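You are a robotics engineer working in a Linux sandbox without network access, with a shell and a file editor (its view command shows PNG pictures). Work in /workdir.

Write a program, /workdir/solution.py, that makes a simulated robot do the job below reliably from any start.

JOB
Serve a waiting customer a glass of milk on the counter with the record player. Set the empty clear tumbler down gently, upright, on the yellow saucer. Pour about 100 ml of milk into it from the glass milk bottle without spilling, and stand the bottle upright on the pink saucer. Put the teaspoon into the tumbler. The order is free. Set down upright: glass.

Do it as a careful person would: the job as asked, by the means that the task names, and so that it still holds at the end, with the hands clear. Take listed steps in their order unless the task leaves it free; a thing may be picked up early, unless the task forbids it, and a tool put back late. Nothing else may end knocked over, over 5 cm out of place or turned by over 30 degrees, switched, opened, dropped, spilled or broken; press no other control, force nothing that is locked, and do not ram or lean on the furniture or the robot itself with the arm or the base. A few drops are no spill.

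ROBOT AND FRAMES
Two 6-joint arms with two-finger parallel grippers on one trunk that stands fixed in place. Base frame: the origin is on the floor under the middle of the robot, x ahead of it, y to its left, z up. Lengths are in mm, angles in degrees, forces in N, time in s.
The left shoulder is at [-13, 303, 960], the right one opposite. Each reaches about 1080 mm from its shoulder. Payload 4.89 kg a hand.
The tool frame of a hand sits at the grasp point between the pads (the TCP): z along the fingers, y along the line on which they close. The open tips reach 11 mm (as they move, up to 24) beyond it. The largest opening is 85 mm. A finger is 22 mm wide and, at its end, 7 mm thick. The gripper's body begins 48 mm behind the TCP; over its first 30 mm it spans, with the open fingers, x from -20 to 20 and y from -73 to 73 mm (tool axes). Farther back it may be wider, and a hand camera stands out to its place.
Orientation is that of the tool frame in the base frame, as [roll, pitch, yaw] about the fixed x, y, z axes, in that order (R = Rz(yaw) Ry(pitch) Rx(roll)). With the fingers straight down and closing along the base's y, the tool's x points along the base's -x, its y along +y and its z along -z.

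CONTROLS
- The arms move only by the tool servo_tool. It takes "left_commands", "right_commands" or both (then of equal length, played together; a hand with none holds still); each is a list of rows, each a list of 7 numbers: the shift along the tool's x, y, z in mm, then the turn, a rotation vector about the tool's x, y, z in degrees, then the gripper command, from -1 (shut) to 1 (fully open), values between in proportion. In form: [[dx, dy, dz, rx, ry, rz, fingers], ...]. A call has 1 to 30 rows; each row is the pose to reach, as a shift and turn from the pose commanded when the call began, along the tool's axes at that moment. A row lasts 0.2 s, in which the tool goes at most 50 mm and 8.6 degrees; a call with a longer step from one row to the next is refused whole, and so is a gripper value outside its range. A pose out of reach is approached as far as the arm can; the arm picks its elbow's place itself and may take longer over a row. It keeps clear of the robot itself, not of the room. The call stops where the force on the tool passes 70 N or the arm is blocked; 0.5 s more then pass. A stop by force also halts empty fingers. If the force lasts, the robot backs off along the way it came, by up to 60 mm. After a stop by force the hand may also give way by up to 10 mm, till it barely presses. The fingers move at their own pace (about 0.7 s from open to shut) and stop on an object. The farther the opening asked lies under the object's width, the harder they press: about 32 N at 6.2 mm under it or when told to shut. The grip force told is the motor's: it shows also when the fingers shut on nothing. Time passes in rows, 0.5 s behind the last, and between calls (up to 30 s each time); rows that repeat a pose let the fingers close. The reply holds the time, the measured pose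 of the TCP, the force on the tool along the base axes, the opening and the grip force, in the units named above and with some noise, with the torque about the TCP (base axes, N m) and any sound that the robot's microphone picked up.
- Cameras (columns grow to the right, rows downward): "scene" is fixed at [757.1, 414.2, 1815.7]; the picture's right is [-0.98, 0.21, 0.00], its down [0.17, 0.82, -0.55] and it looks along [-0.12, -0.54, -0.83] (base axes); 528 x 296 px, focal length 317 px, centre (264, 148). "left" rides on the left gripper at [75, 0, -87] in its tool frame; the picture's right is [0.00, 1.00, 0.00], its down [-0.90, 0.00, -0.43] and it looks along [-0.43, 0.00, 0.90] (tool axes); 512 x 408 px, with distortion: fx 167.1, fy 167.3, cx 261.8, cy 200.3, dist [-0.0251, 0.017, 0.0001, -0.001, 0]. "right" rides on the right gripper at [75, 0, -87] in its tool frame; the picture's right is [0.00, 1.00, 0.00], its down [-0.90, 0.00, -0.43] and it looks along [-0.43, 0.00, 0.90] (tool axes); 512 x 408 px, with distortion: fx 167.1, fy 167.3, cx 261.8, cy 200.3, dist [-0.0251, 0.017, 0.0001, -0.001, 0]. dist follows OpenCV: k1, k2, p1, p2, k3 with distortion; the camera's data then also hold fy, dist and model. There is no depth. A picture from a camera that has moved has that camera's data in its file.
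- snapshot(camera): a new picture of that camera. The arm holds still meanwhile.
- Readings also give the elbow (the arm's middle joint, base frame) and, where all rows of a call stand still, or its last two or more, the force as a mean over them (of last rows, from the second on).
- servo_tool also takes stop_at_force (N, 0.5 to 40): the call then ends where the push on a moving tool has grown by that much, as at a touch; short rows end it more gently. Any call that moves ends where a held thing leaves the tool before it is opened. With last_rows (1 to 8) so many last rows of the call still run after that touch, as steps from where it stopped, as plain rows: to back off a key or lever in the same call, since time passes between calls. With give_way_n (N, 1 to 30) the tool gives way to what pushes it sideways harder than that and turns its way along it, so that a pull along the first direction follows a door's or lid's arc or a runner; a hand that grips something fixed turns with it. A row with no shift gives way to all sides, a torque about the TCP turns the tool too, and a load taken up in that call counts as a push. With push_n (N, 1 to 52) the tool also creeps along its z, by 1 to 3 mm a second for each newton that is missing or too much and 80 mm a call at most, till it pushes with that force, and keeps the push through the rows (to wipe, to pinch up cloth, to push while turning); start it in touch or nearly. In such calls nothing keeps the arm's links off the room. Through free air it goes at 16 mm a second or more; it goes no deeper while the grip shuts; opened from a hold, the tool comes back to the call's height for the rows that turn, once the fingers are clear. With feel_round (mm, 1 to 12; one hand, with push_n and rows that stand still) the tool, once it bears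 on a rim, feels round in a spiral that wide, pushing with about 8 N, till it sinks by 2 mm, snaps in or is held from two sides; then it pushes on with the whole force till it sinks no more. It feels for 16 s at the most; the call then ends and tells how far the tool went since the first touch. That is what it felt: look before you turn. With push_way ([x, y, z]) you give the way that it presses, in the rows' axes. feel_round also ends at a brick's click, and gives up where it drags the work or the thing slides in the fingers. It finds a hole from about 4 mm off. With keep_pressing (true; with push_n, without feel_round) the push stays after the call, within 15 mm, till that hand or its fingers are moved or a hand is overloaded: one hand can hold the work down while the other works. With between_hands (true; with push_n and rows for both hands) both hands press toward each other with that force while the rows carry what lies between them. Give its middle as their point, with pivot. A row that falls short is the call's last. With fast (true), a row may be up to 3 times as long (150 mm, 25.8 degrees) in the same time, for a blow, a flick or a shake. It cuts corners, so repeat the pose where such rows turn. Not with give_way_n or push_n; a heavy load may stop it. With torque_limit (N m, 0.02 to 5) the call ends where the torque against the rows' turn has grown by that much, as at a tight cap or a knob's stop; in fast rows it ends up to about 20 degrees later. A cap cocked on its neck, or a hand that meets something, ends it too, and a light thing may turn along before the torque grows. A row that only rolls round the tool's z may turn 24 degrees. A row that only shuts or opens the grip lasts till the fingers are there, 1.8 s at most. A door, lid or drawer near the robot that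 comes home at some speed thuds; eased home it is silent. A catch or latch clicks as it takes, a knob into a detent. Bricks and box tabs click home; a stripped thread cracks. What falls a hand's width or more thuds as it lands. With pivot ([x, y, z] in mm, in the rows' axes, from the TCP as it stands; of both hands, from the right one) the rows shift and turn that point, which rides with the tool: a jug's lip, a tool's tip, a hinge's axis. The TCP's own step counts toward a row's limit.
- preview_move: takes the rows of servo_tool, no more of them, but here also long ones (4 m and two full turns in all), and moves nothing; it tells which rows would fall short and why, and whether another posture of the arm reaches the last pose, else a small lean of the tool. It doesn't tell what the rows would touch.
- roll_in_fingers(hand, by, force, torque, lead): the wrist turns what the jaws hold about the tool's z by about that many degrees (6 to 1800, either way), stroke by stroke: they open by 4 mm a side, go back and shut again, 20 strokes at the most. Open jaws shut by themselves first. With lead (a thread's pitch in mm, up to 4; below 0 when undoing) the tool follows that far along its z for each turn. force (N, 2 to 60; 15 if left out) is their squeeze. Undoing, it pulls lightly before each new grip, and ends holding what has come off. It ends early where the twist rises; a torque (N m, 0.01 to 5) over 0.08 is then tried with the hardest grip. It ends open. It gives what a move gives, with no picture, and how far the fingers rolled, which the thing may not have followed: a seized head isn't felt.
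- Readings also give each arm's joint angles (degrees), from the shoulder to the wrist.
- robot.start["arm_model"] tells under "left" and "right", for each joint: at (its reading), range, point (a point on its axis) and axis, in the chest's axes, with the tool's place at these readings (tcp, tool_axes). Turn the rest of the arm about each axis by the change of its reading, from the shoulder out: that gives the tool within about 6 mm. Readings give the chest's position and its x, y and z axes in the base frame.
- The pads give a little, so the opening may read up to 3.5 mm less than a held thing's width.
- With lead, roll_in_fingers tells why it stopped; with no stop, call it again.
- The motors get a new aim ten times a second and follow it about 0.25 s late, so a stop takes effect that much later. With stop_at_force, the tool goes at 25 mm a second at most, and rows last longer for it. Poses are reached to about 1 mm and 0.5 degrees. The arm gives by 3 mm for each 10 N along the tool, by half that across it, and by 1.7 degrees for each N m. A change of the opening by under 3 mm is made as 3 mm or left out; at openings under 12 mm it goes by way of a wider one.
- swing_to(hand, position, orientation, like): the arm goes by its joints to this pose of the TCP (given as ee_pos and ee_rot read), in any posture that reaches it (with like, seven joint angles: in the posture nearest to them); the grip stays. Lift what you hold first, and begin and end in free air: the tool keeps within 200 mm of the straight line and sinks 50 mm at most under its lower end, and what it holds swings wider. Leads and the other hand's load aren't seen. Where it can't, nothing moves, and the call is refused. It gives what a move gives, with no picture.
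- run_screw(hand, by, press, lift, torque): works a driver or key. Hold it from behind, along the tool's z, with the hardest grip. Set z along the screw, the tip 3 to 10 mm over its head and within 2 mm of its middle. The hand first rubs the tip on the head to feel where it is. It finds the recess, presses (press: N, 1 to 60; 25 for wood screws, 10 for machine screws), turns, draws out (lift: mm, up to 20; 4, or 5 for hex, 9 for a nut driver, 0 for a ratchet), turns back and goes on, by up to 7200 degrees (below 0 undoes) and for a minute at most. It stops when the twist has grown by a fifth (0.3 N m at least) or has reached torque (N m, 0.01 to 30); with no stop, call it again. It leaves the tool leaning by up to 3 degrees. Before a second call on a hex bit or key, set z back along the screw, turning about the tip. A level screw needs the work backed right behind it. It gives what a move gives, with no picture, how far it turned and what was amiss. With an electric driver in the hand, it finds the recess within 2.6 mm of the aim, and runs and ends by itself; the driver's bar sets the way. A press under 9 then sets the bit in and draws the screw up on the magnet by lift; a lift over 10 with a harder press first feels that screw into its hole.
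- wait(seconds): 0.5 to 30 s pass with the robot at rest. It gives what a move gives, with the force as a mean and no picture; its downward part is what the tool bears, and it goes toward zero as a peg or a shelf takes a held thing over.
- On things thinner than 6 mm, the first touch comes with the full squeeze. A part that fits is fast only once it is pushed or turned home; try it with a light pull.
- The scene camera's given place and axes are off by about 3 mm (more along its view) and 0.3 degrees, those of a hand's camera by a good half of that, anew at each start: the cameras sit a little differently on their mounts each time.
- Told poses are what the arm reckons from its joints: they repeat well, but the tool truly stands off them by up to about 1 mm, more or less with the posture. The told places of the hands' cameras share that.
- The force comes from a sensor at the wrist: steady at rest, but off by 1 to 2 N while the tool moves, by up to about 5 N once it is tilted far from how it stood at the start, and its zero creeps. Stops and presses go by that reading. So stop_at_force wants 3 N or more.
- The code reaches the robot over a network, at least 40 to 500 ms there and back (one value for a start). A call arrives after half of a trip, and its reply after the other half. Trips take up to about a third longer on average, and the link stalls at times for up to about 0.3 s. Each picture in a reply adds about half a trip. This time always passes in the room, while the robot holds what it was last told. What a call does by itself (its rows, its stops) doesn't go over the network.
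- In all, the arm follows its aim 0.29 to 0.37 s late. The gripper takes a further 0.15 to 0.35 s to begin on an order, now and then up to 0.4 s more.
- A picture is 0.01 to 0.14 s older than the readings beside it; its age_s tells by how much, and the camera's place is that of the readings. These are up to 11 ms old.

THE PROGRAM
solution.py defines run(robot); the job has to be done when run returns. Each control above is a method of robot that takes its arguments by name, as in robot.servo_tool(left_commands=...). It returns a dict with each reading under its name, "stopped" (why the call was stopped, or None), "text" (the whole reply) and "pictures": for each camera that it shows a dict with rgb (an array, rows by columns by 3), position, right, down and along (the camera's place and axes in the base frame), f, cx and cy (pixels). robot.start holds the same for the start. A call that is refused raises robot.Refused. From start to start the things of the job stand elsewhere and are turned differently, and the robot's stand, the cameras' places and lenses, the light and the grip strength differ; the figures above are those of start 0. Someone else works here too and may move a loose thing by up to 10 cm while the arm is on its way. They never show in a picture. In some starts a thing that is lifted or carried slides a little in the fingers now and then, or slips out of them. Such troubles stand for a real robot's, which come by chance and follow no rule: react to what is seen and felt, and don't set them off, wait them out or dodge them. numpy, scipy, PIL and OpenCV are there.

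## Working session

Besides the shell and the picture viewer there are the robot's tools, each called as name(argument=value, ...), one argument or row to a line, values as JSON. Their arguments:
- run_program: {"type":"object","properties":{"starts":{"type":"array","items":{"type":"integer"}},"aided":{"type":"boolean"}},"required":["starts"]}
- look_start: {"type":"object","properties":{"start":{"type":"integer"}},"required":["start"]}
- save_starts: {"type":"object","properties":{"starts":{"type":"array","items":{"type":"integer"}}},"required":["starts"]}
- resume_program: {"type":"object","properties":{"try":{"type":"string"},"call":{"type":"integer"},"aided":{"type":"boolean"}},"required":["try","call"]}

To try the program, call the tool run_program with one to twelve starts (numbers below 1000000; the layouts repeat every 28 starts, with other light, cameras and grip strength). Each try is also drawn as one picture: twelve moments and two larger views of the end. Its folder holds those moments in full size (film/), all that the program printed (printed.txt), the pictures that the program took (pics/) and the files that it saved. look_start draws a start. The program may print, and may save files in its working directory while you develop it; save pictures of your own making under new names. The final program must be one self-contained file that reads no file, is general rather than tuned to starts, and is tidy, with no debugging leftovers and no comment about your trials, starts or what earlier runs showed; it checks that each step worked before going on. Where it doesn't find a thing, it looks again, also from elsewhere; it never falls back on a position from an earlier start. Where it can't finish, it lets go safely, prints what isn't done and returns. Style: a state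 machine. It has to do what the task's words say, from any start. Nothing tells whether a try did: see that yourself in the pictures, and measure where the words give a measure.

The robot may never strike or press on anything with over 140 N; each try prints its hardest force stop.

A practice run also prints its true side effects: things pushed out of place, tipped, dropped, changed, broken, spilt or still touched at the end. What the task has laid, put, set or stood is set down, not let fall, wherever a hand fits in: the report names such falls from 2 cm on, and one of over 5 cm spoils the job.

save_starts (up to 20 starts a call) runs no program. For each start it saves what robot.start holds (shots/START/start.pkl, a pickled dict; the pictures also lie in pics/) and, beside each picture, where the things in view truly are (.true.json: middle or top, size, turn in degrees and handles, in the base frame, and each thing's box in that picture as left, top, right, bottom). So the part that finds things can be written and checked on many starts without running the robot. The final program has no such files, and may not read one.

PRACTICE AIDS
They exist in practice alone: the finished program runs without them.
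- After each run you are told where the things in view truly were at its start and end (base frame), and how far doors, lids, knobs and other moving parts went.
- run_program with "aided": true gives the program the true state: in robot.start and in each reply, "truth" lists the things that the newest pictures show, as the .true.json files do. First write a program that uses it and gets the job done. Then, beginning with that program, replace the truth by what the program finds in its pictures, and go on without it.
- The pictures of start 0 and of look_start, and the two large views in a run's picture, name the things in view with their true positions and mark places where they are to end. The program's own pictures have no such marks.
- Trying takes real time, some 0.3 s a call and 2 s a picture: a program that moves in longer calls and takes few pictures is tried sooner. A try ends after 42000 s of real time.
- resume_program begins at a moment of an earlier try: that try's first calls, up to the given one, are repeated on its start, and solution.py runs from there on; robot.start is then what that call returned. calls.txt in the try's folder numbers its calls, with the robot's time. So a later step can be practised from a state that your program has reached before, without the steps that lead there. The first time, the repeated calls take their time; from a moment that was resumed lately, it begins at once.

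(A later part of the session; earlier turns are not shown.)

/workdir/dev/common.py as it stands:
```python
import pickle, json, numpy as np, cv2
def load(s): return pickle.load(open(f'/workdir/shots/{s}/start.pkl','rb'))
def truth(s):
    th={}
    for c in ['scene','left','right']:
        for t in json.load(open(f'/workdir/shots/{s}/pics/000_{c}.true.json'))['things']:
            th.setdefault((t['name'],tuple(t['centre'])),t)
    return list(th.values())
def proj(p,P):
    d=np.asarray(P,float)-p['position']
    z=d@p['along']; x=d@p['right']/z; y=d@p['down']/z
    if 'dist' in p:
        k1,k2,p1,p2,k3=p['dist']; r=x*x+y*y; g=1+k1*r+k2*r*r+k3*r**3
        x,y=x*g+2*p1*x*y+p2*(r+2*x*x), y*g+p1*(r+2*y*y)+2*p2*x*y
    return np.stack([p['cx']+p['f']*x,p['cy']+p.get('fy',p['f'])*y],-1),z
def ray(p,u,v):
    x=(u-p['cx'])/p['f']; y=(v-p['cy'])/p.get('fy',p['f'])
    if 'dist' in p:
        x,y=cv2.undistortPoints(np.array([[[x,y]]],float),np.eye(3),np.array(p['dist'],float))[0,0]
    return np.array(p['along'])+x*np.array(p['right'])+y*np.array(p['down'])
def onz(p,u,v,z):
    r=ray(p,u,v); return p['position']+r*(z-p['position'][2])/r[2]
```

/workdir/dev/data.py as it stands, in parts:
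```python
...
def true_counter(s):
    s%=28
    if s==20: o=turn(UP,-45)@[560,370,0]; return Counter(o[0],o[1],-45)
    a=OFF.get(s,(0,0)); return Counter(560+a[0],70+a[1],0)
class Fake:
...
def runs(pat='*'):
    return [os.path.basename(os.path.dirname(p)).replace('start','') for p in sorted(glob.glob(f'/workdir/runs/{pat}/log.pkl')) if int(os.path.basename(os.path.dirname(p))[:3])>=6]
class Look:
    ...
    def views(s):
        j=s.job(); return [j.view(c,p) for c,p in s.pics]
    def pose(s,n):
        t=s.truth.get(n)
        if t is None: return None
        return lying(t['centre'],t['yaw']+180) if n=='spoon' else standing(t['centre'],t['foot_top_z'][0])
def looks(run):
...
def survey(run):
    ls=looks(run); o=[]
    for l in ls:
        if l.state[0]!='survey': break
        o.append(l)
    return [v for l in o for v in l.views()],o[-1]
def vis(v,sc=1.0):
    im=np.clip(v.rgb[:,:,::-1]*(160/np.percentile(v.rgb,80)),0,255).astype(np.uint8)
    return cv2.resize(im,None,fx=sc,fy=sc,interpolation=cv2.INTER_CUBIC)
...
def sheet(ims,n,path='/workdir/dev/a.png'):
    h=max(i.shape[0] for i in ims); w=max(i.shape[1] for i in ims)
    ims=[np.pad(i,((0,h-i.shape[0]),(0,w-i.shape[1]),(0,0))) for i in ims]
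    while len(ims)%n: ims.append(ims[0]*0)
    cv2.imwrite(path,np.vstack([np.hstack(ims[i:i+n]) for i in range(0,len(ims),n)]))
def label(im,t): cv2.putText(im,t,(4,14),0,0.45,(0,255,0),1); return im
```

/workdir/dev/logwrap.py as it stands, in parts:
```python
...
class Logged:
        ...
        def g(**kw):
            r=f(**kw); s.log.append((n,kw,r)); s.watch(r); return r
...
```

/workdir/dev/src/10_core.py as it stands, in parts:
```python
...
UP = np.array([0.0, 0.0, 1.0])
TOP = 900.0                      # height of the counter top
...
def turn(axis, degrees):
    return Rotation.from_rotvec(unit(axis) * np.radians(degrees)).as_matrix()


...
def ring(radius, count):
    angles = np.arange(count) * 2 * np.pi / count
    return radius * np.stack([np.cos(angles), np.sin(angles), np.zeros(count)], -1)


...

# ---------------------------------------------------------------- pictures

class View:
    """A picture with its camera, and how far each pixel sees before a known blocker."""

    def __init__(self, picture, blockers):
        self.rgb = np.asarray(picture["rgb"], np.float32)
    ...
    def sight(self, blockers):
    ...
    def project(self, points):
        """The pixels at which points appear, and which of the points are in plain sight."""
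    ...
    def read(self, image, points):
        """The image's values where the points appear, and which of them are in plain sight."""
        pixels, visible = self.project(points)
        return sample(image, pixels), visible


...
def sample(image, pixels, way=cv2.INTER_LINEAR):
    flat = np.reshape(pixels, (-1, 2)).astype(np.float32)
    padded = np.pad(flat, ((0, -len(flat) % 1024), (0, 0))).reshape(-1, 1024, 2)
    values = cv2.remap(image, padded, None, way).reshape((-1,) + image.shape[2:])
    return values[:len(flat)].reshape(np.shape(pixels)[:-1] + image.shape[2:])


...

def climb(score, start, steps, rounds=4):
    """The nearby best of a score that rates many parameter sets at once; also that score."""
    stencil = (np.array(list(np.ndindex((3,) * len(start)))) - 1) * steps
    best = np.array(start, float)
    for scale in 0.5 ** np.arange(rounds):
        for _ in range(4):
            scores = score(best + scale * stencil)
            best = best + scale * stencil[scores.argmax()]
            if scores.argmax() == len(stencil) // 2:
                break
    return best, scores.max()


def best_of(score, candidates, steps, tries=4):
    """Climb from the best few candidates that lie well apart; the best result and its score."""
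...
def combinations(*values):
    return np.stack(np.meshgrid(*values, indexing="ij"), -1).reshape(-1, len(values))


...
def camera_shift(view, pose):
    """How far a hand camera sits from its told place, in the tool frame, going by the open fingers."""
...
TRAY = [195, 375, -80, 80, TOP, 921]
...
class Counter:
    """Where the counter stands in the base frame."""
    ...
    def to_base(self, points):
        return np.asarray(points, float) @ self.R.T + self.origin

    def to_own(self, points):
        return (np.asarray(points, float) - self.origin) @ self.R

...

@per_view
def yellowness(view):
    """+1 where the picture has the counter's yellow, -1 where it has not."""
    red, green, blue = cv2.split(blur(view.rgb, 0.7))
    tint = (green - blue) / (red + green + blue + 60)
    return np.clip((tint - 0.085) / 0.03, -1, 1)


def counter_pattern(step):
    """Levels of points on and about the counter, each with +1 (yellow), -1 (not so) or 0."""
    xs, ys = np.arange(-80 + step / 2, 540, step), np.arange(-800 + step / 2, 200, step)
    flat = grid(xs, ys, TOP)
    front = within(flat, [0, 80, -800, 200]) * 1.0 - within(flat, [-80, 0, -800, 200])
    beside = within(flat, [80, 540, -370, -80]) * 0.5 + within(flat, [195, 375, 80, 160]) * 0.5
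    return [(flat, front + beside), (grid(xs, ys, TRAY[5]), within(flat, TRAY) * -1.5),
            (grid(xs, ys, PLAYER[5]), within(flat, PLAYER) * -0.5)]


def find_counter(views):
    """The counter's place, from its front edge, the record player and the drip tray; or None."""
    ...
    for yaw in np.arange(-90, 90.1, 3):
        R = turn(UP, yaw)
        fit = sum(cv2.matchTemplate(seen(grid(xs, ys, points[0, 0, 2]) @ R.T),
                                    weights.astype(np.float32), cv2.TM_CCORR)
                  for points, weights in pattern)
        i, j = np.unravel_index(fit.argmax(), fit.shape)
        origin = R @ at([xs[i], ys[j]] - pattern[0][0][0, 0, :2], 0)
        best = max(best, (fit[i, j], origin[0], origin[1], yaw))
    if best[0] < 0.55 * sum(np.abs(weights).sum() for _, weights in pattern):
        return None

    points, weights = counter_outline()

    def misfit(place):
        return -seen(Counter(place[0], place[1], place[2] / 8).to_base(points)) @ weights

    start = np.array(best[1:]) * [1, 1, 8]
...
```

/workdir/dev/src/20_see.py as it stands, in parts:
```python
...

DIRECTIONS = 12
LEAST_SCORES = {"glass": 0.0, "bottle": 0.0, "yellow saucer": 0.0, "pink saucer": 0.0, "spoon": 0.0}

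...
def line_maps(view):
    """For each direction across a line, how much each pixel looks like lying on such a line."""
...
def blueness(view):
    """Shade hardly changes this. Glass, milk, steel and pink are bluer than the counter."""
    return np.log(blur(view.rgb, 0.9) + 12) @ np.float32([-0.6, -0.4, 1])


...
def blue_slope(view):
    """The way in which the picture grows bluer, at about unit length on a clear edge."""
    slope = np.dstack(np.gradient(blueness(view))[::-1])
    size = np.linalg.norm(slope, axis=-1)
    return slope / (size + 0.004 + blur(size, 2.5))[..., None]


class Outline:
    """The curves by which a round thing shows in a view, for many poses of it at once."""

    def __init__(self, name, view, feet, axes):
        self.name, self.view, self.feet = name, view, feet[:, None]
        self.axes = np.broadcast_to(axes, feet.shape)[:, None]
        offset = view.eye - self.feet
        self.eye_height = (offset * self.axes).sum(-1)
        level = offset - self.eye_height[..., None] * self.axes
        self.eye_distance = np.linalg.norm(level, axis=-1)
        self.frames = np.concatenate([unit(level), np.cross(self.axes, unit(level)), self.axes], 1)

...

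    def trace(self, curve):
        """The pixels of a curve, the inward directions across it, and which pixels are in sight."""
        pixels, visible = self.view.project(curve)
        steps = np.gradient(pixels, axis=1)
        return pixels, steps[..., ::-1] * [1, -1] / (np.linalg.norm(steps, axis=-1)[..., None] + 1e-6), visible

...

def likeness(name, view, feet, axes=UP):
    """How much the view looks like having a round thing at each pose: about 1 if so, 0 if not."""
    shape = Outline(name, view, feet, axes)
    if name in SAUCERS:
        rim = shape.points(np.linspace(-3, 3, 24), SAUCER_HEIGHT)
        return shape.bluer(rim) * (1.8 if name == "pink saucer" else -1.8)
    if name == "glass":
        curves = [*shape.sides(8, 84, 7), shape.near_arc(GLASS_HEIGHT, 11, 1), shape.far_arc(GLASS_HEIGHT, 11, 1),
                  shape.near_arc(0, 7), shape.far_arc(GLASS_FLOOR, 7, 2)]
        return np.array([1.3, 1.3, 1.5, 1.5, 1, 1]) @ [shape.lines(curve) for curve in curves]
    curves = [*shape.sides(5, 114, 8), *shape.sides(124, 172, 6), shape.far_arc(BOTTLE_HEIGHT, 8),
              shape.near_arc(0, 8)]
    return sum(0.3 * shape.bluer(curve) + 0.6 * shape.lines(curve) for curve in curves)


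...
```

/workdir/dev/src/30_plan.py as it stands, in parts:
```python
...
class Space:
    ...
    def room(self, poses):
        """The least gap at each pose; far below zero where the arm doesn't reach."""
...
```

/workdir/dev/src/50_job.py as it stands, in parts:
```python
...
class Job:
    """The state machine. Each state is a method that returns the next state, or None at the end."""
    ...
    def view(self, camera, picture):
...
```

View /workdir/dev/a.png

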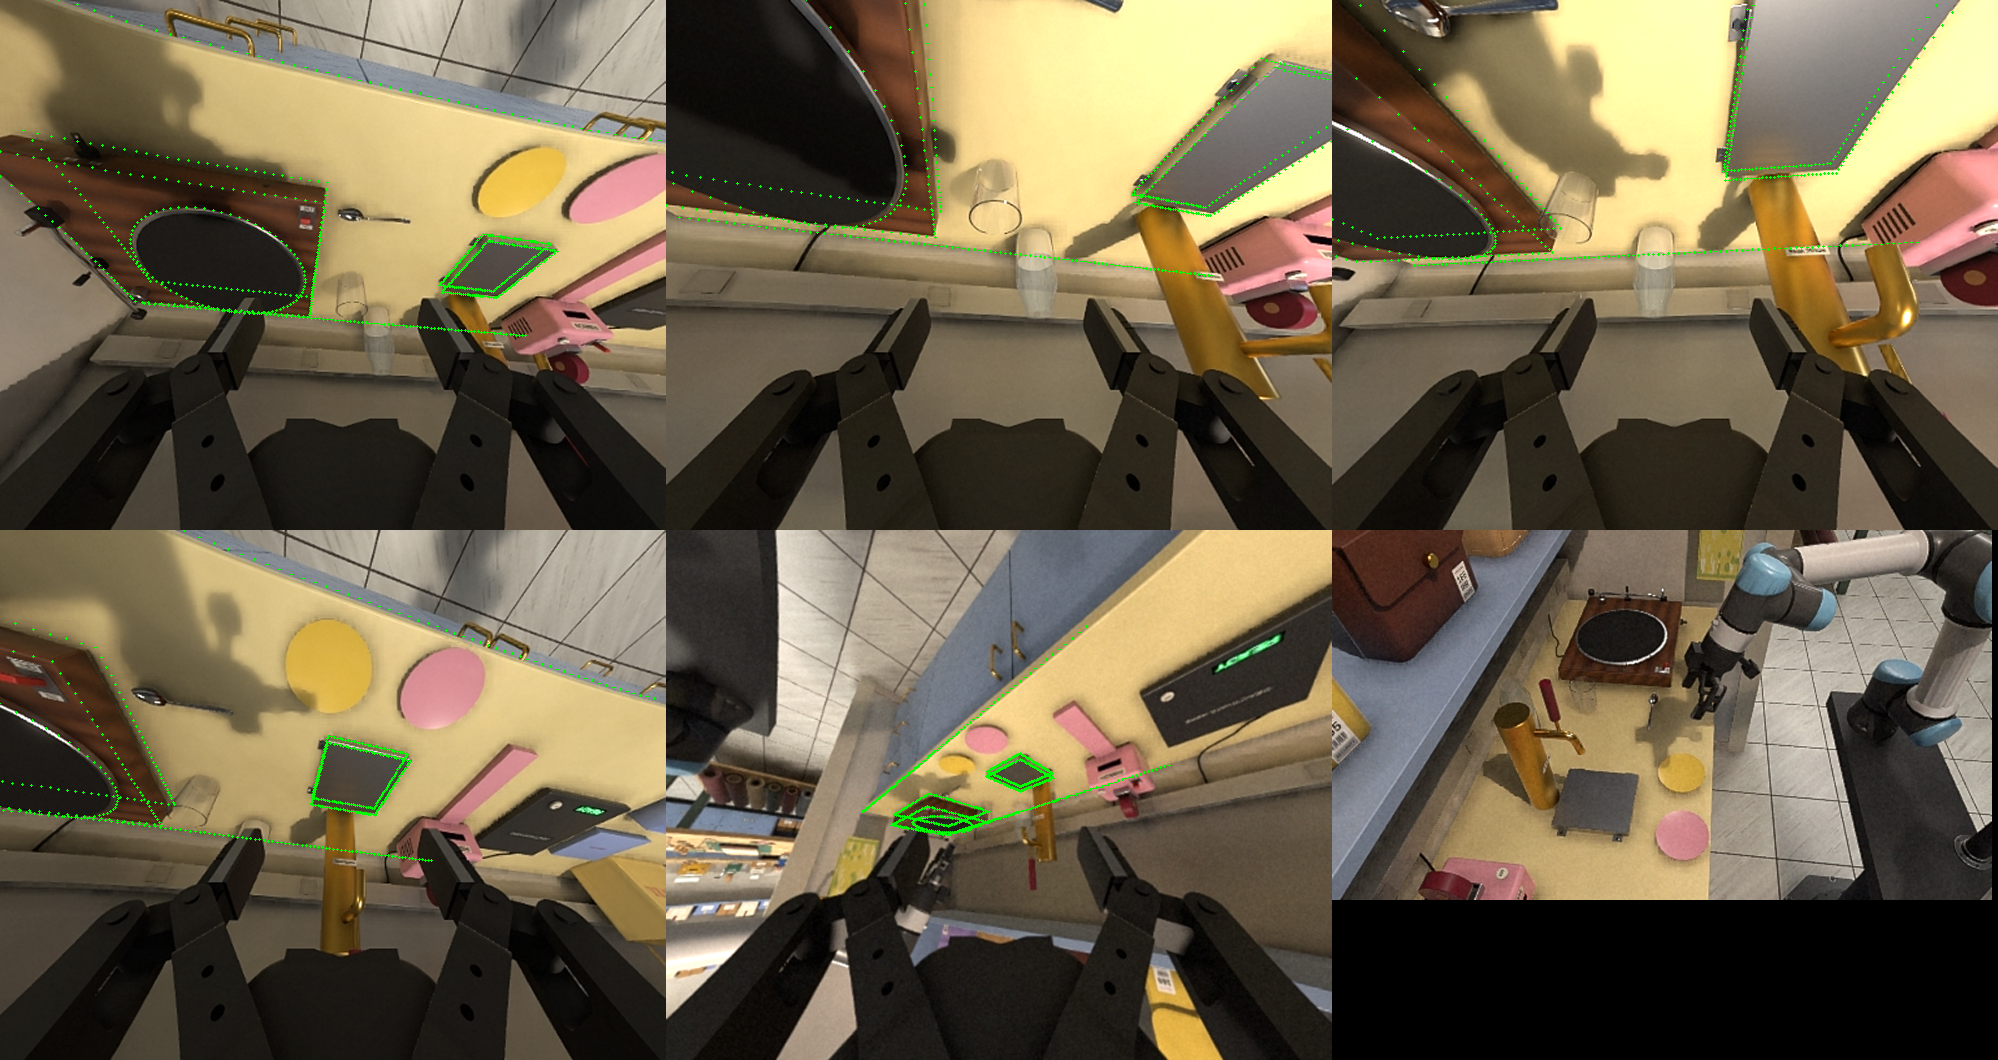

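```bash
cd /workdir/dev; export OMP_NUM_THREADS=1 OPENBLAS_NUM_THREADS=1; python3 - <<'E'
core=open('src/10_core.py').read(); see=open('src/20_see.py').read()
# move the picture cues into the core, as functions on curves
a=see.index('@per_view\ndef line_maps'); b=see.index('class Outline')
cues=see[a:b]; see=see[:a]+see[b:]
a=see.index('    def trace(self'); b=see.index('def likeness')
see=see[:a].rstrip()+'\n\n\n'+see[b:]
see=see.replace('DIRECTIONS = 12\n','')
see=see.replace('shape.lines(','lines(view, ').replace('shape.bluer(','bluer(view, ')
see=see.replace('self.name, self.view, self.feet = name, view, feet[:, None]','self.name, self.feet = name, feet[:, None]')
cues+='''def trace(view, curves):
    """The pixels of curves, the directions to their left, and which pixels are in sight."""
    pixels, visible = view.project(curves)
    steps = np.gradient(pixels, axis=1)
    return pixels, steps[..., ::-1] * [1, -1] / (np.linalg.norm(steps, axis=-1)[..., None] + 1e-6), visible


def lines(view, curves):
    """How well a line in the picture follows each curve."""
    pixels, across, visible = trace(view, curves)
    direction = np.round(np.arctan2(across[..., 1], across[..., 0]) / np.pi * DIRECTIONS) % DIRECTIONS
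    pixels[..., 1] += direction * len(view.rgb)
    return (sample(line_maps(view), pixels) * visible).mean(1)


def bluer(view, curves):
    """How surely the picture is bluer to the left of each curve than to its right."""
    pixels, across, visible = trace(view, curves)
    return ((sample(blue_slope(view), pixels) * across).sum(-1) * visible).mean(1)


'''
core=core.replace('def climb(',cues+'def climb(')
core=core.replace('''# ---------------------------------------------------------------- pictures

''','''# ---------------------------------------------------------------- pictures

DIRECTIONS = 12


''')
a=core.index('@per_view\ndef yellowness'); b=core.index('def counter_pattern')
core=core[:a]+'''@per_view
def yellowness(view):
    """+1 where the picture has the counter's yellow, -1 where it is as grey as most of the room."""
    lit = blueness(view)[view.rgb.mean(2) > 0.5 * view.rgb.mean()]
    yellow, grey = np.percentile(lit, [8, 70])
    return np.clip(4 - 8 * (blueness(view) - yellow) / (grey - yellow), -1, 1).astype(np.float32)


'''+core[b:]
a=core.index('    if best[0] < 0.55')
core=core[:a]+'''    print('fit',best[0]/sum(np.abs(weights).sum() for _, weights in pattern))
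    if best[0] < 0.5 * sum(np.abs(weights).sum() for _, weights in pattern):
        return None
    return refine_counter(views, Counter(*best[1:]), 24, 3)


def refine_counter(views, counter, reach, swing):
    """The counter's place to a millimetre or two, from its front edge, the tray and the platter."""
    middle = np.array([200.0, -300.0, 0.0])
    corners = [[TRAY[i], TRAY[j], TRAY[5]] for i, j in ((0, 2), (1, 2), (1, 3), (0, 3), (0, 2))]
    tray = [np.linspace(a, b, 12)[1:-1] for a, b in zip(corners, corners[1:])]
    front = np.linspace([0, -800, TOP - 3], [0, 400, TOP - 3], 40)
    platter = ring(150, 40) + [320, -580, 977]

    def score(moves):
        turns = Rotation.from_rotvec(np.radians(moves[:, 2:]) * UP).as_matrix()

        def placed(curve):
            return counter.to_base((curve - middle) @ turns.transpose(0, 2, 1) + middle
                                   + (moves * [1, 1, 0])[:, None])

        return sum(2 * bluer(view, placed(front)) + 4 * lines(view, placed(platter))
                   + sum(bluer(view, placed(edge)) for edge in tray) for view in views)

    offsets = np.linspace(-reach, reach, 13)
    (x, y, yaw), _ = best_of(score, combinations(offsets, offsets, np.linspace(-swing, swing, 9)),
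                             [reach / 12, reach / 12, swing / 8])
    return Counter(*counter.to_base(middle + [x, y, 0] - turn(UP, yaw) @ middle)[:2], counter.yaw + yaw)
'''
open('src/10_core.py','w').write(core); open('src/20_see.py','w').write(see)
E
cat > t_counter.py <<'E'
from data import *
import common
np.set_printoptions(precision=1,suppress=True,linewidth=200)
def err(c,t): return np.r_[t.to_own(c.to_base([200,-300,0]))[:2]-[200,-300],c.yaw-t.yaw]
if sys.argv[1]=='s':
  for s in range(int(sys.argv[2]),int(sys.argv[3])):
    st=common.load(s); j=Job(Fake(st)); t=time.time()
    for h in(j.right,j.left): h.camera_shift=camera_shift(j.view(h.name,st['pictures'][h.name]),h.pose)
    vs=[j.view(c,p) for c,p in st['pictures'].items()]; c=find_counter(vs)
    print(s,err(c,true_counter(s)) if c else None,'%.1f'%(time.time()-t))
else:
  for run in runs():
    vs,l=survey(run); t=l.counter; c=refine_counter(vs,Counter(t.origin[0]+5,t.origin[1]-7,t.yaw+.6),12,1.5); print(run,err(c,t))
E
python3 t_counter.py s 0 40 | paste - - > o1.txt & python3 t_counter.py r; wait; cat o1.txt
```

```text
006_0 [-1.8 -2.   0.5]
007_0 [-3.  -2.4  0.3]
007_1 [-1.7  0.   1.1]
007_2 [-4.9 -0.4  1. ]
008_14 [-1.  -2.9  0.4]
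008_2 [-4.4  0.4  0.8]
008_20 [ 8.1 -2.1  3. ]
008_22 [-2.8 -2.5  1.3]
008_3 [-1.6 -3.9  0.5]
008_4 [-3.2 -5.1  1.1]
008_5 [-2.6 -4.8  0.1]
008_8 [-2.4  1.5  0.3]
fit 0.7226676873480775	0 [-6.  -1.2  0.1] 1.4
fit 0.6943962173596788	1 [-5.  -3.   0.5] 1.2
fit 0.6947491206909252	2 [-7.8  1.2  0.3] 1.2
fit 0.7132869758673395	3 [-7.5  3.5  0. ] 1.3
fit 0.5806620052160062	4 [-7.8 -2.5  0. ] 1.4
fit 0.698372314309259	5 [-10.5  -7.8  -0.7] 1.4
fit 0.699972751777033	6 [-7.  -5.2  0.6] 1.3
fit 0.7145839279795226	7 [-2.8  5.5  0.4] 1.3
fit 0.7234239190483206	8 [-1.8 -3.2  1.2] 1.4
fit 0.7106776060465159	9 [2.  1.2 1.4] 1.3
fit 0.6948588185262595	10 [-5.5 -3.8  0.1] 1.4
fit 0.7017076320344726	11 [-6.  -3.   0.1] 1.5
fit 0.6150093685548026	12 [-10.5  -4.8  -0.8] 1.3
fit 0.7050796355931424	13 [-1.5  6.8  0.5] 1.3
fit 0.6363550567177372	14 [-7.2  8.5 -0.6] 1.4
fit 0.707356890721678	15 [-7.5  4.   0. ] 1.3
fit 0.6858268382623748	16 [-6.8  1.5  0.2] 1.4
fit 0.7465936124640911	17 [-3.8  2.2  0.7] 1.3
fit 0.7175917347248821	18 [-2.8 -3.8  0.3] 1.3
fit 0.5984631225370138	19 [-12.8  -4.8  -0.7] 1.3
fit 0.7234726896269151	20 [6.3 6.3 0.8] 1.3
fit 0.702735266969284	21 [-8.2  4.8 -0. ] 1.3
fit 0.6913416541599146	22 [-8.5  2.   0.1] 1.3
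fit 0.6860781721880524	23 [-2.   5.8  0.3] 1.3
fit 0.6586316299213686	24 [-2.8 -4.   0.6] 1.3
fit 0.7098676403902107	25 [-6.  -6.   0.2] 1.4
fit 0.6542045130192987	26 [-10.8   3.2   0.1] 1.2
fit 0.6278178316744623	27 [-7.5 -5.5 -0.1] 1.3
fit 0.733033161691588	28 [-0.5 -0.2  0. ] 1.3
fit 0.7207058584542575	29 [-6.5  2.5  0.2] 1.4
fit 0.6389682389879199	30 [-4.   3.2  0.8] 1.3
fit 0.7172398384557307	31 [-7.8  6.   0. ] 1.3
fit 0.6456564980250074	32 [-4.8  7.5  0.8] 1.3
fit 0.7320926376279832	33 [-6.8 -4.  -0.1] 1.3
fit 0.6971782983297732	34 [-6.2  2.5  0.6] 1.3
fit 0.7059384437610489	35 [-5.8 -5.5  0.4] 1.3
fit 0.5748073058614467	36 [-5.8 -7.8  0.4] 1.3
fit 0.7053729783947775	37 [-5.2  3.8  0.5] 1.4
fit 0.6931025741658073	38 [-2.  -2.2  0.1] 1.3
fit 0.7006260473445787	39 [-9.  -4.  -0.2] 1.3
```

```bash
cd /workdir/dev; export OMP_NUM_THREADS=1 OPENBLAS_NUM_THREADS=1; cat > t9.py <<'E'
from data import *
np.set_printoptions(precision=2,suppress=True,linewidth=220)
D=[survey(r) for r in runs()[1:]]
off=np.arange(-16,16.1,0.5)
def scan(name,curve,d,f):
    print(name)
    for k in range(6):
        S=np.array([f(vs[k],l.counter.to_base(curve[None]+off[:,None,None]*np.array(d))) for vs,l in D]); m=S.mean(0)
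        print('  view',k,'peak %.1f val %.2f'%(off[m.argmax()],m.max()),'min %.2f'%m.min(),off[S.argmax(1)])
corners = [[TRAY[i], TRAY[j], TRAY[5]] for i, j in ((0, 2), (1, 2), (1, 3), (0, 3), (0, 2))]
for (a,b),d in zip(zip(corners,corners[1:]),[(0,1,0),(1,0,0),(0,1,0),(1,0,0)]): scan(f'tray {a}{b}',np.linspace(a,b,12)[1:-1],d,bluer)
scan('front',np.linspace([0, -800, TOP - 3], [0, 400, TOP - 3], 40),(1,0,0),bluer)
for k in range(6):
    def sc(p): return np.mean([lines(vs[k],l.counter.to_base(ring(1,40)*p[:,2,None,None]+np.c_[p[:,:2],np.full(len(p),977)][:,None])) for vs,l in D],0)
    print(k,climb(sc,[320,-580,150],[2,2,2]))
E
python3 t9.py
```

```text
tray [195, -80, 921][375, -80, 921]
  view 0 peak -7.5 val 0.34 min 0.08 [ -7.   -2.  -10.    7.   -9.   -6.   -8.5  -6.   -8.5  -7.5  -9. ]
  view 1 peak -3.0 val 0.39 min 0.03 [-1.  -2.5 -5.  -1.5 -6.5 -2.5 -6.  -3.5 -5.5 -3.  -4. ]
  view 2 peak 1.0 val 0.45 min -0.25 [ 1.   1.5  1.   2.5  1.   1.5  0.   1.  -0.5  2.   2. ]
  view 3 peak 4.0 val 0.44 min -0.02 [4.  6.5 4.  4.  5.  3.  5.5 3.5 2.  3.  3.5]
  view 4 peak 16.0 val 0.57 min 0.38 [13. 16. 15. 16. 15. 16. 16. 16. 16. 16. 16.]
  view 5 peak 2.5 val 0.49 min 0.11 [  0.5   5.5   0.5   0.5   0.5  12.    6.5   5.   -0.5 -11.    4. ]
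tray [375, -80, 921][375, 80, 921]
  view 0 peak -15.0 val 0.47 min 0.06 [-15.  -16.  -16.  -11.  -16.  -14.  -14.5 -12.5 -15.  -14.5 -16. ]
  view 1 peak -11.5 val 0.48 min 0.06 [-12.5 -13.5 -11.5  -5.  -11.  -11.  -10.5 -10.5 -11.5 -11.5 -12.5]
  view 2 peak -10.0 val 0.45 min 0.01 [-10.5 -12.  -10.5  -9.  -11.   -9.   -9.5  -9.   -9.   -4.5  -4. ]
  view 3 peak -15.0 val 0.50 min 0.00 [-16.  -15.5 -14.5 -12.  -15.5 -13.  -13.5 -12.5 -13.5 -16.  -16. ]
  view 4 peak -16.0 val 0.46 min 0.20 [-16.  -16.  -16.  -16.  -16.   11.5 -16.  -16.  -16.  -16.  -16. ]
  view 5 peak -9.5 val 0.46 min 0.04 [ -7.  -11.5 -11.   -7.  -11.   -9.5 -11.  -10.5 -12.5  -5.  -12. ]
tray [375, 80, 921][195, 80, 921]
  view 0 peak -12.0 val 0.59 min 0.25 [-15.   -6.  -14.   -7.5 -13.5  -8.5 -10.5  -9.5 -12.  -13.  -13. ]
  view 1 peak -8.5 val 0.48 min 0.04 [-10.5  -6.   -9.5  -4.   -9.5  -6.5 -10.5  -8.  -10.5  -8.   -8.5]
  view 2 peak -4.0 val 0.54 min -0.08 [-4.5 -2.5 -4.5 -3.  -4.5 -2.5 -5.  -4.  -5.5 -3.5 -4. ]
  view 3 peak -6.5 val 0.57 min -0.06 [-8.5 -2.  -8.  -4.  -7.5 -4.5 -7.5 -5.5 -7.5 -7.5 -8. ]
  view 4 peak -8.0 val 0.33 min 0.18 [-10.   -1.   -9.5  11.5 -11.5  16.   -6.   -7.5  -5.5  10.5   7.5]
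  view 5 peak -1.0 val 0.50 min 0.16 [  0.    2.5  -4.5  -7.   -4.5   5.   -0.5   1.   -5.  -15.   -0.5]
tray [195, 80, 921][195, -80, 921]
  view 0 peak -7.5 val 0.56 min -0.10 [ -6.5  -9.5  -9.5  -5.5  -9.5  -8.   -7.   -5.   -8.   -7.  -10. ]
  view 1 peak -4.5 val 0.18 min -0.02 [-4.5 -6.5 -5.  -3.  -4.  -4.  -5.5 -4.  -4.5 -4.5 -5. ]
  view 2 peak 13.0 val 0.05 min -0.00 [16.  11.5 12.5 12.5 12.5 14.5 13.  13.5 15.  12.5 15.5]
  view 3 peak -8.5 val 0.64 min -0.12 [ -8.   -8.5  -8.   -8.   -8.   -8.5  -8.5  -7.   -7.  -10.5 -10. ]
  view 4 peak -11.5 val 0.57 min 0.16 [ -5.  -12.  -12.  -10.  -13.5 -10.  -14.5 -13.5 -14.5 -12.5 -14. ]
  view 5 peak -5.0 val 0.59 min 0.02 [-6.5 -6.  -6.  -0.5 -6.  -1.5 -6.  -7.  -7.  -0.5 -6.5]
front
  view 0 peak 2.5 val 0.32 min -0.14 [1.  3.  0.5 2.5 0.5 3.  2.  3.  2.  0.5 1.5]
  view 1 peak -16.0 val 0.00 min 0.00 [-16. -16. -16. -16. -16. -16. -16. -16. -16. -16. -16.]
  view 2 peak -16.0 val 0.00 min 0.00 [-16. -16. -16. -16. -16. -16. -16. -16. -16. -16. -16.]
  view 3 peak 3.0 val 0.32 min -0.22 [3.  2.  3.  3.5 3.  3.  3.5 3.5 4.5 2.5 2. ]
  view 4 peak -14.5 val 0.57 min 0.04 [-12.5 -12.  -16.  -11.5 -16.  -16.  -15.  -13.5 -16.  -13.  -15. ]
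  view 5 peak 1.5 val 0.29 min 0.04 [ 1.   0.5 -6.   3.  -6.  10.  -0.5 -3.5 -5.5  8.5  2.5]
0 (array([ 315.5 , -579.75,  145.75]), np.float32(0.13076867))
1 (array([ 315.75, -579.25,  148.5 ]), np.float32(0.06374398))
2 (array([ 317.25, -582.  ,  145.25]), np.float32(0.07319466))
3 (array([ 318. , -578.5,  145.5]), np.float32(0.06727368))
4 (array([ 310.5 , -566.  ,  136.75]), np.float32(0.12802619))
5 (array([ 320.5 , -577.75,  141.5 ]), np.float32(0.11915822))
```

```bash
cd /workdir/dev; export OMP_NUM_THREADS=1 OPENBLAS_NUM_THREADS=1; cat > t9.py <<'E'
from data import *
np.set_printoptions(precision=2,suppress=True,linewidth=220)
D=[survey(r) for r in runs()[1:]]
def fit(name,curve,d,f):
    def sc(p): return np.mean([f(vs[k],l.counter.to_base(curve[None]+p[:,0,None,None]*np.array(d)+p[:,1,None,None]*UP)) for vs,l in D for k in range(4)],0)
    print(name,best_of(sc,combinations(np.arange(-20,21,2.),np.arange(-30,31,2.)),[1,1]))
corners = [[TRAY[i], TRAY[j], TRAY[5]] for i, j in ((0, 2), (1, 2), (1, 3), (0, 3), (0, 2))]
for (a,b),d in zip(zip(corners,corners[1:]),[(0,1,0),(1,0,0),(0,1,0),(1,0,0)]): fit(f'tray {a}{b}',np.linspace(a,b,12)[1:-1],d,bluer)
fit('front',np.linspace([0, -800, TOP - 3], [0, 400, TOP - 3], 40),(1,0,0),bluer)
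for nm,f in(('lines',lines),('bluer',bluer)):
    def sc(p): return np.mean([f(vs[k],l.counter.to_base(ring(1,40)*p[:,2,None,None]+p[:,None,[0,1,3]])) for vs,l in D for k in range(4)],0)
    print(nm,climb(sc,[318,-580,150,977],[2,2,2,2]))
for z in(912,961):
  for f in (lines,bluer,lambda v,c:-bluer(v,c)):
    fit('pl side %d'%z,np.linspace([160,-410,z],[470,-410,z],20),(0,1,0),f)
    fit('pl front %d'%z,np.linspace([140,-800,z],[140,-430,z],20),(1,0,0),f)
E
python3 t9.py
```

```text
tray [195, -80, 921][375, -80, 921] (array([ 3.38, -7.88]), np.float64(0.4087936895962432))
tray [375, -80, 921][375, 80, 921] (array([-10.75,  -1.  ]), np.float64(0.4599218491423327))
tray [375, 80, 921][195, 80, 921] (array([ 0.25, -6.12]), np.float64(0.5312714778457533))
tray [195, 80, 921][195, -80, 921] (array([-3.5, -7.5]), np.float64(0.355281271719196))
front (array([  4.38, -16.5 ]), np.float64(0.1706425322488118))
lines (array([ 313.75, -577.  ,  146.  ,  979.25]), np.float32(0.078821585))
bluer (array([ 319.5 , -581.25,  149.5 ,  971.75]), np.float64(0.32269110739937523))
pl side 912 (array([-0.5 ,  0.62]), np.float32(0.11289425))
pl front 912 (array([10.88, 32.12]), np.float32(0.032712225))
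pl side 912 (array([-0.5,  5. ]), np.float64(0.516597782005966))
pl front 912 (array([ 12. , -17.5]), np.float64(0.15263341477545025))
pl side 912 (array([-10.5 ,  37.38]), np.float64(0.26639918999886425))
pl front 912 (array([24., 10.]), np.float64(0.11962770585074158))
pl side 961 (array([-0.38, -1.  ]), np.float32(0.105051085))
pl front 961 (array([ 11.25, -17.75]), np.float32(0.03275391))
pl side 961 (array([  0.88, -26.  ]), np.float64(0.2880762052042211))
pl front 961 (array([ -5.75, -33.5 ]), np.float64(0.14464554014240438))
pl side 961 (array([-10.38, -11.5 ]), np.float64(0.2664003198241533))
pl front 961 (array([ 12.75, -20.88]), np.float64(0.11376851389384107))
```

```bash
cd /workdir/dev; export OMP_NUM_THREADS=1 OPENBLAS_NUM_THREADS=1; python3 - <<'E'
core=open('src/10_core.py').read()
a=core.index('def refine_counter')
core=core[:a]+'''def refine_counter(views, counter, reach, swing):
    """The counter's place more exactly, from the edges of its front, the tray and the record player."""
    middle = np.array([200.0, -300.0, 0.0])
    tray = [[191, -77, 914], [369, -77, 914], [369, 79, 914], [191, 79, 914], [191, -77, 914]]
    curves = [np.linspace(a, b, 12)[1:-1] for a, b in zip(tray, tray[1:])]
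    curves += [np.linspace([4, -800, 882], [4, 400, 882], 40), ring(149.5, 40) + [319.5, -581, 972],
               np.linspace([160, -410.5, 917], [470, -410.5, 917], 20)]

    def score(moves):
        turns = Rotation.from_rotvec(-np.radians(moves[:, 2:]) * UP).as_matrix()
        placed = [counter.to_base((curve - middle) @ turns + middle + (moves * [1, 1, 0])[:, None])
                  for curve in curves]
        return sum(bluer(view, curve) * np.sqrt(curve.shape[1]) for view in views for curve in placed)

    offsets = np.linspace(-reach, reach, 13)
    (x, y, yaw), _ = best_of(score, combinations(offsets, offsets, np.linspace(-swing, swing, 9)),
                             [reach / 12, reach / 12, swing / 8])
    return Counter(*counter.to_base(middle + [x, y, 0] - turn(UP, yaw) @ middle)[:2], counter.yaw + yaw)
'''
open('src/10_core.py','w').write(core)
E
sed -i 's/refine_counter(vs,/refine_counter(vs[:4],/' t_counter.py
python3 t_counter.py s 0 40 | paste - - | cut -f2 | paste - - - - > o1.txt & python3 t_counter.py r; wait; cat o1.txt
```

```text
006_0 [-0.5 -0.1 -0.2]
007_0 [-0.7 -0.1 -0.2]
007_1 [1.3 1.9 0.5]
007_2 [-0.4 -0.5 -0.1]
008_14 [ 1.1  1.9 -0.1]
008_2 [-0.8 -0.4 -0.2]
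008_20 [-0.1  1.8 -0.1]
008_22 [ 0.5 -0.2 -0.2]
008_3 [ 0.8  0.5 -0.1]
008_4 [ 0.6 -1.5 -0. ]
008_5 [-2.3  1.8 -0.3]
008_8 [-2.1  1.8 -0.2]
0 [-2.8 -2.8 -0.1] 0.7	1 [-1.5  2.   0. ] 0.7	2 [-2.   1.5 -0.1] 0.6	3 [-3.2 -1.5 -0.2] 0.7
4 [-2.  -4.2 -0.1] 0.7	5 [-2.2 -4.5 -0.4] 0.7	6 [-2.2 -2.5 -0.4] 0.8	7 [ 0.   1.2 -0. ] 0.7
8 [-2.  -3.5 -0.1] 0.7	9 [-0.5  0.5 -0.1] 0.6	10 [-1.8 -5.  -0.1] 0.7	11 [-3.8  2.   0. ] 0.7
12 [ 0.8 -2.5 -0.1] 0.7	13 [0.  3.2 0. ] 0.7	14 [ 0.   2.2 -0.1] 0.7	15 [-2.5 -1.8 -0.1] 0.7
16 [-1.8 -3.8 -0.1] 0.7	17 [ 0.   1.8 -0.1] 0.7	18 [ 0.5 -1.5 -0.1] 0.7	19 [-2.5  2.2  0. ] 0.8
20 [ 2.  2. -0.] 0.7	21 [-3.8 -1.  -0.1] 0.7	22 [-3.8 -1.8 -0.2] 1.1	23 [ 1.5  0.8 -0.2] 0.7
24 [ 0.2 -2.5 -0.1] 0.7	25 [-0.5 -1.  -0.1] 0.7	26 [-3.5 -2.5 -0.4] 0.7	27 [-3.   0.5 -0.1] 0.7
28 [ 1.8  1.  -0.2] 0.7	29 [-2.5  0.  -0.1] 0.7	30 [ 1.  -0.8  0. ] 0.7	31 [-3.5  2.5 -0.2] 0.7
32 [-1.8  1.5 -0. ] 0.7	33 [-0.5 -0.2  0.2] 0.7	34 [0.8 0.5 0. ] 0.7	35 [-2.2 -0.2 -0.2] 0.7
36 [ 0.  -4.2 -0.2] 0.7	37 [-2.8  1.  -0.4] 0.8	38 [-1.5  1.5 -0.2] 0.7	39 [-3.2 -4.  -0. ] 0.7
```

```bash
cd /workdir/dev; export OMP_NUM_THREADS=1 OPENBLAS_NUM_THREADS=1; sed -i "/print('fit'/d" src/10_core.py; python3 t_near.py 007_0 007_1 007_2 008_14 008_2 > o1.txt & python3 t_near.py 008_20 008_22 008_3 008_4 008_5 008_8 > o2.txt; wait; cat o1.txt o2.txt | sort -k3,3 -k4,4 -s
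```

```text
007_0    43 line_up     bottle        lat  -1.5 far   3.0  1.07 / 0.68 0.9s
007_1    47 line_up     bottle        lat   0.7 far   0.4  1.19 / 0.35 0.7s
007_2    43 line_up     bottle        lat   2.3 far   1.7  1.22 / 0.51 0.8s
008_14   43 line_up     bottle        lat  -0.2 far  -1.5  0.88 / 0.41 0.8s
008_2    43 line_up     bottle        lat   2.3 far   2.1  1.11 / 0.50 0.8s
008_20   43 line_up     bottle        lat   0.6 far  -0.8  1.06 / 0.52 0.8s
008_22   48 line_up     bottle        lat   1.7 far   2.6  1.02 / 0.52 0.8s
008_3    43 line_up     bottle        lat   1.9 far   1.3  0.98 / 0.39 0.8s
008_4    43 line_up     bottle        lat   2.0 far   1.0  1.04 / 0.63 0.8s
008_5    43 line_up     bottle        lat   2.3 far   1.2  1.05 / 0.62 0.7s
007_0    21 line_up     glass         lat  -1.0 far   1.5  1.07 / 0.50 0.6s
007_1    21 line_up     glass         lat   3.3 far  -1.4  1.09 / 0.82 0.6s
007_1    25 line_up     glass         lat   0.8 far   0.6  1.16 / 0.64 0.6s
007_2    21 line_up     glass         lat  -1.4 far   1.9  1.20 / 0.62 0.6s
008_14   21 line_up     glass         lat   0.1 far   0.2  1.01 / 0.84 0.6s
008_2    21 line_up     glass         lat  -1.3 far  -0.6  1.19 / 0.57 0.6s
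008_20   21 line_up     glass         lat  -0.0 far   0.6  1.10 / 0.53 0.6s
008_22   21 line_up     glass         lat  -0.7 far   0.5  0.95 / 0.49 0.7s
008_3    21 line_up     glass         lat  -0.2 far   0.9  1.00 / 0.48 0.6s
008_4    21 line_up     glass         lat  -1.1 far   2.3  1.15 / 0.51 0.6s
008_5    21 line_up     glass         lat   1.5 far   0.3  0.89 / 0.53 0.6s
008_8    21 line_up     glass         lat   2.1 far   0.2  0.97 / 0.51 0.6s
007_0   154 line_up     spoon         lat   0.6 far  -1.9  1.34 / -1.00 0.3s
007_1   146 line_up     spoon         lat  -2.5 far   2.7  1.26 / 1.00 0.3s
007_2   150 line_up     spoon         lat   0.6 far  -1.9  1.27 / 0.00 0.3s
008_14  144 line_up     spoon         lat   0.4 far  -2.0  1.34 / 0.00 0.2s
008_2   157 line_up     spoon         lat   1.2 far  -3.8  1.29 / 0.00 0.3s
008_20  144 line_up     spoon         lat  -2.4 far  -0.1  1.20 / 2.00 0.3s
008_3   152 line_up     spoon         lat  -1.3 far   2.0  1.40 / 1.00 0.3s
008_4   144 line_up     spoon         lat   0.4 far  -2.0  1.28 / 0.00 0.3s
007_0   166 place_spoon glass         lat  58.0 far 123.1  0.37 / 0.43 0.6s
007_0   171 place_spoon glass         lat   5.7 far  15.0  0.54 / 0.49 0.5s
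007_0   176 place_spoon glass         lat  -2.7 far   8.1  0.56 / 0.65 0.5s
008_14  154 place_spoon glass         lat -27.3 far  21.9  0.44 / 0.55 0.5s
008_14  158 place_spoon glass         lat -100.3 far  32.1  0.60 / 0.60 0.5s
008_14  162 place_spoon glass         lat  14.8 far  61.4  0.56 / 0.56 0.5s
008_2   167 place_spoon glass         lat  -1.8 far  -1.2  0.62 / 0.46 0.6s
008_2   172 place_spoon glass         lat -106.2 far 103.3  0.76 / 0.76 0.6s
008_2   176 place_spoon glass         lat  -1.8 far  -1.6  0.76 / 0.61 0.5s
008_20  154 place_spoon glass         lat   1.4 far   2.5  0.60 / 0.47 0.6s
008_20  158 place_spoon glass         lat -11.7 far  25.1  0.52 / 0.40 0.6s
008_20  162 place_spoon glass         lat   2.5 far   9.0  0.69 / 0.60 0.6s
008_3   162 place_spoon glass         lat -82.3 far  83.4  0.51 / 0.56 0.5s
008_3   166 place_spoon glass         lat   3.2 far  -9.7  0.53 / 0.53 0.5s
008_3   170 place_spoon glass         lat   2.4 far  11.5  0.56 / 0.53 0.6s
007_0    49 pour        glass         lat  -2.3 far   0.3  0.99 / 0.50 0.6s
007_0   116 pour        glass         lat  -1.7 far   0.1  0.70 / 0.41 0.5s
007_0   133 pour        glass         lat  -2.4 far   1.0  0.56 / 0.49 0.5s
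007_1    53 pour        glass         lat  -0.9 far   2.1  1.04 / 0.46 0.7s
007_1   108 pour        glass         lat  -1.7 far   1.3  0.61 / 0.48 0.6s
007_1   125 pour        glass         lat  -0.6 far  -0.9  0.72 / 0.41 0.6s
007_2    49 pour        glass         lat  -0.6 far  -0.4  1.25 / 0.55 0.5s
007_2   112 pour        glass         lat  -1.6 far   0.2  0.65 / 0.45 0.6s
007_2   129 pour        glass         lat  -2.5 far   2.0  0.69 / 0.47 0.5s
008_14   51 pour        glass         lat  -2.7 far   0.6  0.92 / 0.43 0.5s
008_14  106 pour        glass         lat  -3.5 far   1.3  0.53 / 0.45 0.5s
008_14  125 pour        glass         lat  -3.5 far   2.1  0.53 / 0.44 0.5s
008_2    51 pour        glass         lat  -0.5 far  -0.9  1.12 / 0.49 0.5s
008_2   114 pour        glass         lat  -0.3 far  -0.0  0.73 / 0.42 0.5s
008_2   133 pour        glass         lat  -2.1 far   0.5  0.71 / 0.51 0.5s
008_20   51 pour        glass         lat  -3.1 far   2.2  0.59 / 0.46 0.7s
008_20  106 pour        glass         lat -143.0 far   6.9  0.44 / 0.44 0.6s
008_20  125 pour        glass         lat   0.5 far   1.6  0.49 / 0.42 0.6s
008_22   56 pour        glass         lat  -1.4 far  -0.6  1.02 / 0.46 0.7s
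008_3    51 pour        glass         lat  -0.9 far  -0.2  1.08 / 0.52 1.0s
008_3   114 pour        glass         lat   0.7 far  -0.5  0.60 / 0.52 0.5s
008_3   133 pour        glass         lat   0.8 far  -1.2  0.66 / 0.50 0.5s
008_4    51 pour        glass         lat   0.8 far  -1.9  1.01 / 0.56 0.6s
008_4   106 pour        glass         lat   0.0 far  -1.5  0.65 / 0.51 0.6s
008_4   125 pour        glass         lat   0.0 far  -1.0  0.59 / 0.50 0.5s
007_0   146 put_down    bottle        lat   0.2 far  16.0  0.79 / 0.45 1.0s
007_1   138 put_down    bottle        lat -13.2 far  83.8  0.67 / 0.67 0.8s
007_2   142 put_down    bottle        lat  -5.6 far  33.2  0.66 / 0.49 0.7s
008_14  136 put_down    bottle        lat  -1.1 far  14.5  0.72 / 0.58 0.6s
008_2   149 put_down    bottle        lat   0.9 far  16.2  0.80 / 0.56 0.7s
008_20  136 put_down    bottle        lat   8.5 far  48.0  0.62 / 0.49 1.0s
008_3   144 put_down    bottle        lat   1.3 far   1.4  0.68 / 0.46 0.6s
008_4   136 put_down    bottle        lat   1.6 far   2.3  0.64 / 0.61 0.6s
007_0    37 put_down    glass         lat  -1.5 far  -0.4  0.99 / 0.70 0.6s
007_1    41 put_down    glass         lat   0.0 far   0.8  1.23 / 0.53 0.6s
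007_2    37 put_down    glass         lat   1.0 far   0.7  1.14 / 0.38 0.5s
008_14   37 put_down    glass         lat   0.8 far   0.7  0.88 / 0.55 0.5s
008_2    37 put_down    glass         lat   0.7 far   0.6  1.10 / 0.47 0.5s
008_20   37 put_down    glass         lat   0.7 far  -0.3  1.12 / 0.36 0.6s
008_22   42 put_down    glass         lat  -2.1 far   2.8  0.92 / 0.42 0.7s
008_3    37 put_down    glass         lat   0.1 far   1.1  1.06 / 0.56 0.6s
008_4    37 put_down    glass         lat  -1.5 far   1.3  1.05 / 0.44 0.6s
008_5    37 put_down    glass         lat  -0.8 far  -1.1  0.88 / 0.53 0.7s
007_0   136 put_on      pink saucer   lat  -1.7 far  -3.1  0.77 / 0.00 0.2s
007_1   128 put_on      pink saucer   lat  -0.9 far  -0.0  0.92 / 0.00 0.1s
007_2   132 put_on      pink saucer   lat  -0.6 far   0.4  0.84 / 0.00 0.1s
008_14  128 put_on      pink saucer   lat  -1.0 far   1.3  0.84 / 0.00 0.1s
008_2   136 put_on      pink saucer   lat  -0.6 far   0.4  0.92 / 0.00 0.1s
008_2   141 put_on      pink saucer   lat  -1.3 far   1.3  0.97 / 0.00 0.1s
008_20  128 put_on      pink saucer   lat  -2.3 far   1.2  0.96 / 0.00 0.1s
008_3   136 put_on      pink saucer   lat   1.6 far  -1.3  0.85 / 0.00 0.1s
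008_4   128 put_on      pink saucer   lat   0.5 far  -1.7  0.85 / 0.00 0.1s
007_0    27 put_on      yellow saucer lat   0.0 far   0.0  1.41 / 0.00 0.1s
007_1    31 put_on      yellow saucer lat   1.3 far   0.1  1.59 / 0.00 0.1s
007_2    27 put_on      yellow saucer lat  -1.0 far  -0.3  1.33 / 0.00 0.1s
008_14   29 put_on      yellow saucer lat   1.0 far   1.5  1.37 / 0.00 0.1s
008_2    29 put_on      yellow saucer lat  -0.7 far  -0.2  1.32 / 0.00 0.1s
008_20   29 put_on      yellow saucer lat   0.8 far   0.6  1.47 / 0.00 0.1s
008_22   29 put_on      yellow saucer lat  -2.2 far  -1.3  1.15 / 0.00 0.2s
008_22   34 put_on      yellow saucer lat  -1.7 far  -1.5  1.17 / 0.00 0.1s
008_3    29 put_on      yellow saucer lat   0.2 far   0.1  1.51 / 0.00 0.1s
008_4    29 put_on      yellow saucer lat  -2.2 far  -0.5  1.44 / 0.00 0.1s
008_5    29 put_on      yellow saucer lat  -0.4 far   0.7  1.32 / 0.00 0.1s
```

```bash
cd /workdir/dev; export OMP_NUM_THREADS=1 OPENBLAS_NUM_THREADS=1; cat > t10.py <<'E'
from data import *
ims=[]
for run in runs()[1:]:
    ls=[l for l in looks(run) if l.state[0]=='pour'][1:]+[l for l in looks(run) if l.state[0]=='place_spoon'][:1]
    for l in ls:
        v=l.views()[0]; g=l.pose('glass'); u=v.project(g.p+45*UP)[0]; r=int(v.focal[0]*62/((g.p+45*UP-v.eye)@v.axes[2])*1.25)
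        im=cv2.getRectSubPix(vis(v),(2*r,2*r),tuple(map(float,u))); ims.append(label(cv2.resize(im,(320,320),interpolation=cv2.INTER_CUBIC),f'{run} {l.i} {l.state[0]} r{r}'))
sheet(ims,6)
E
python3 t10.py
```

```text
(no output)
```

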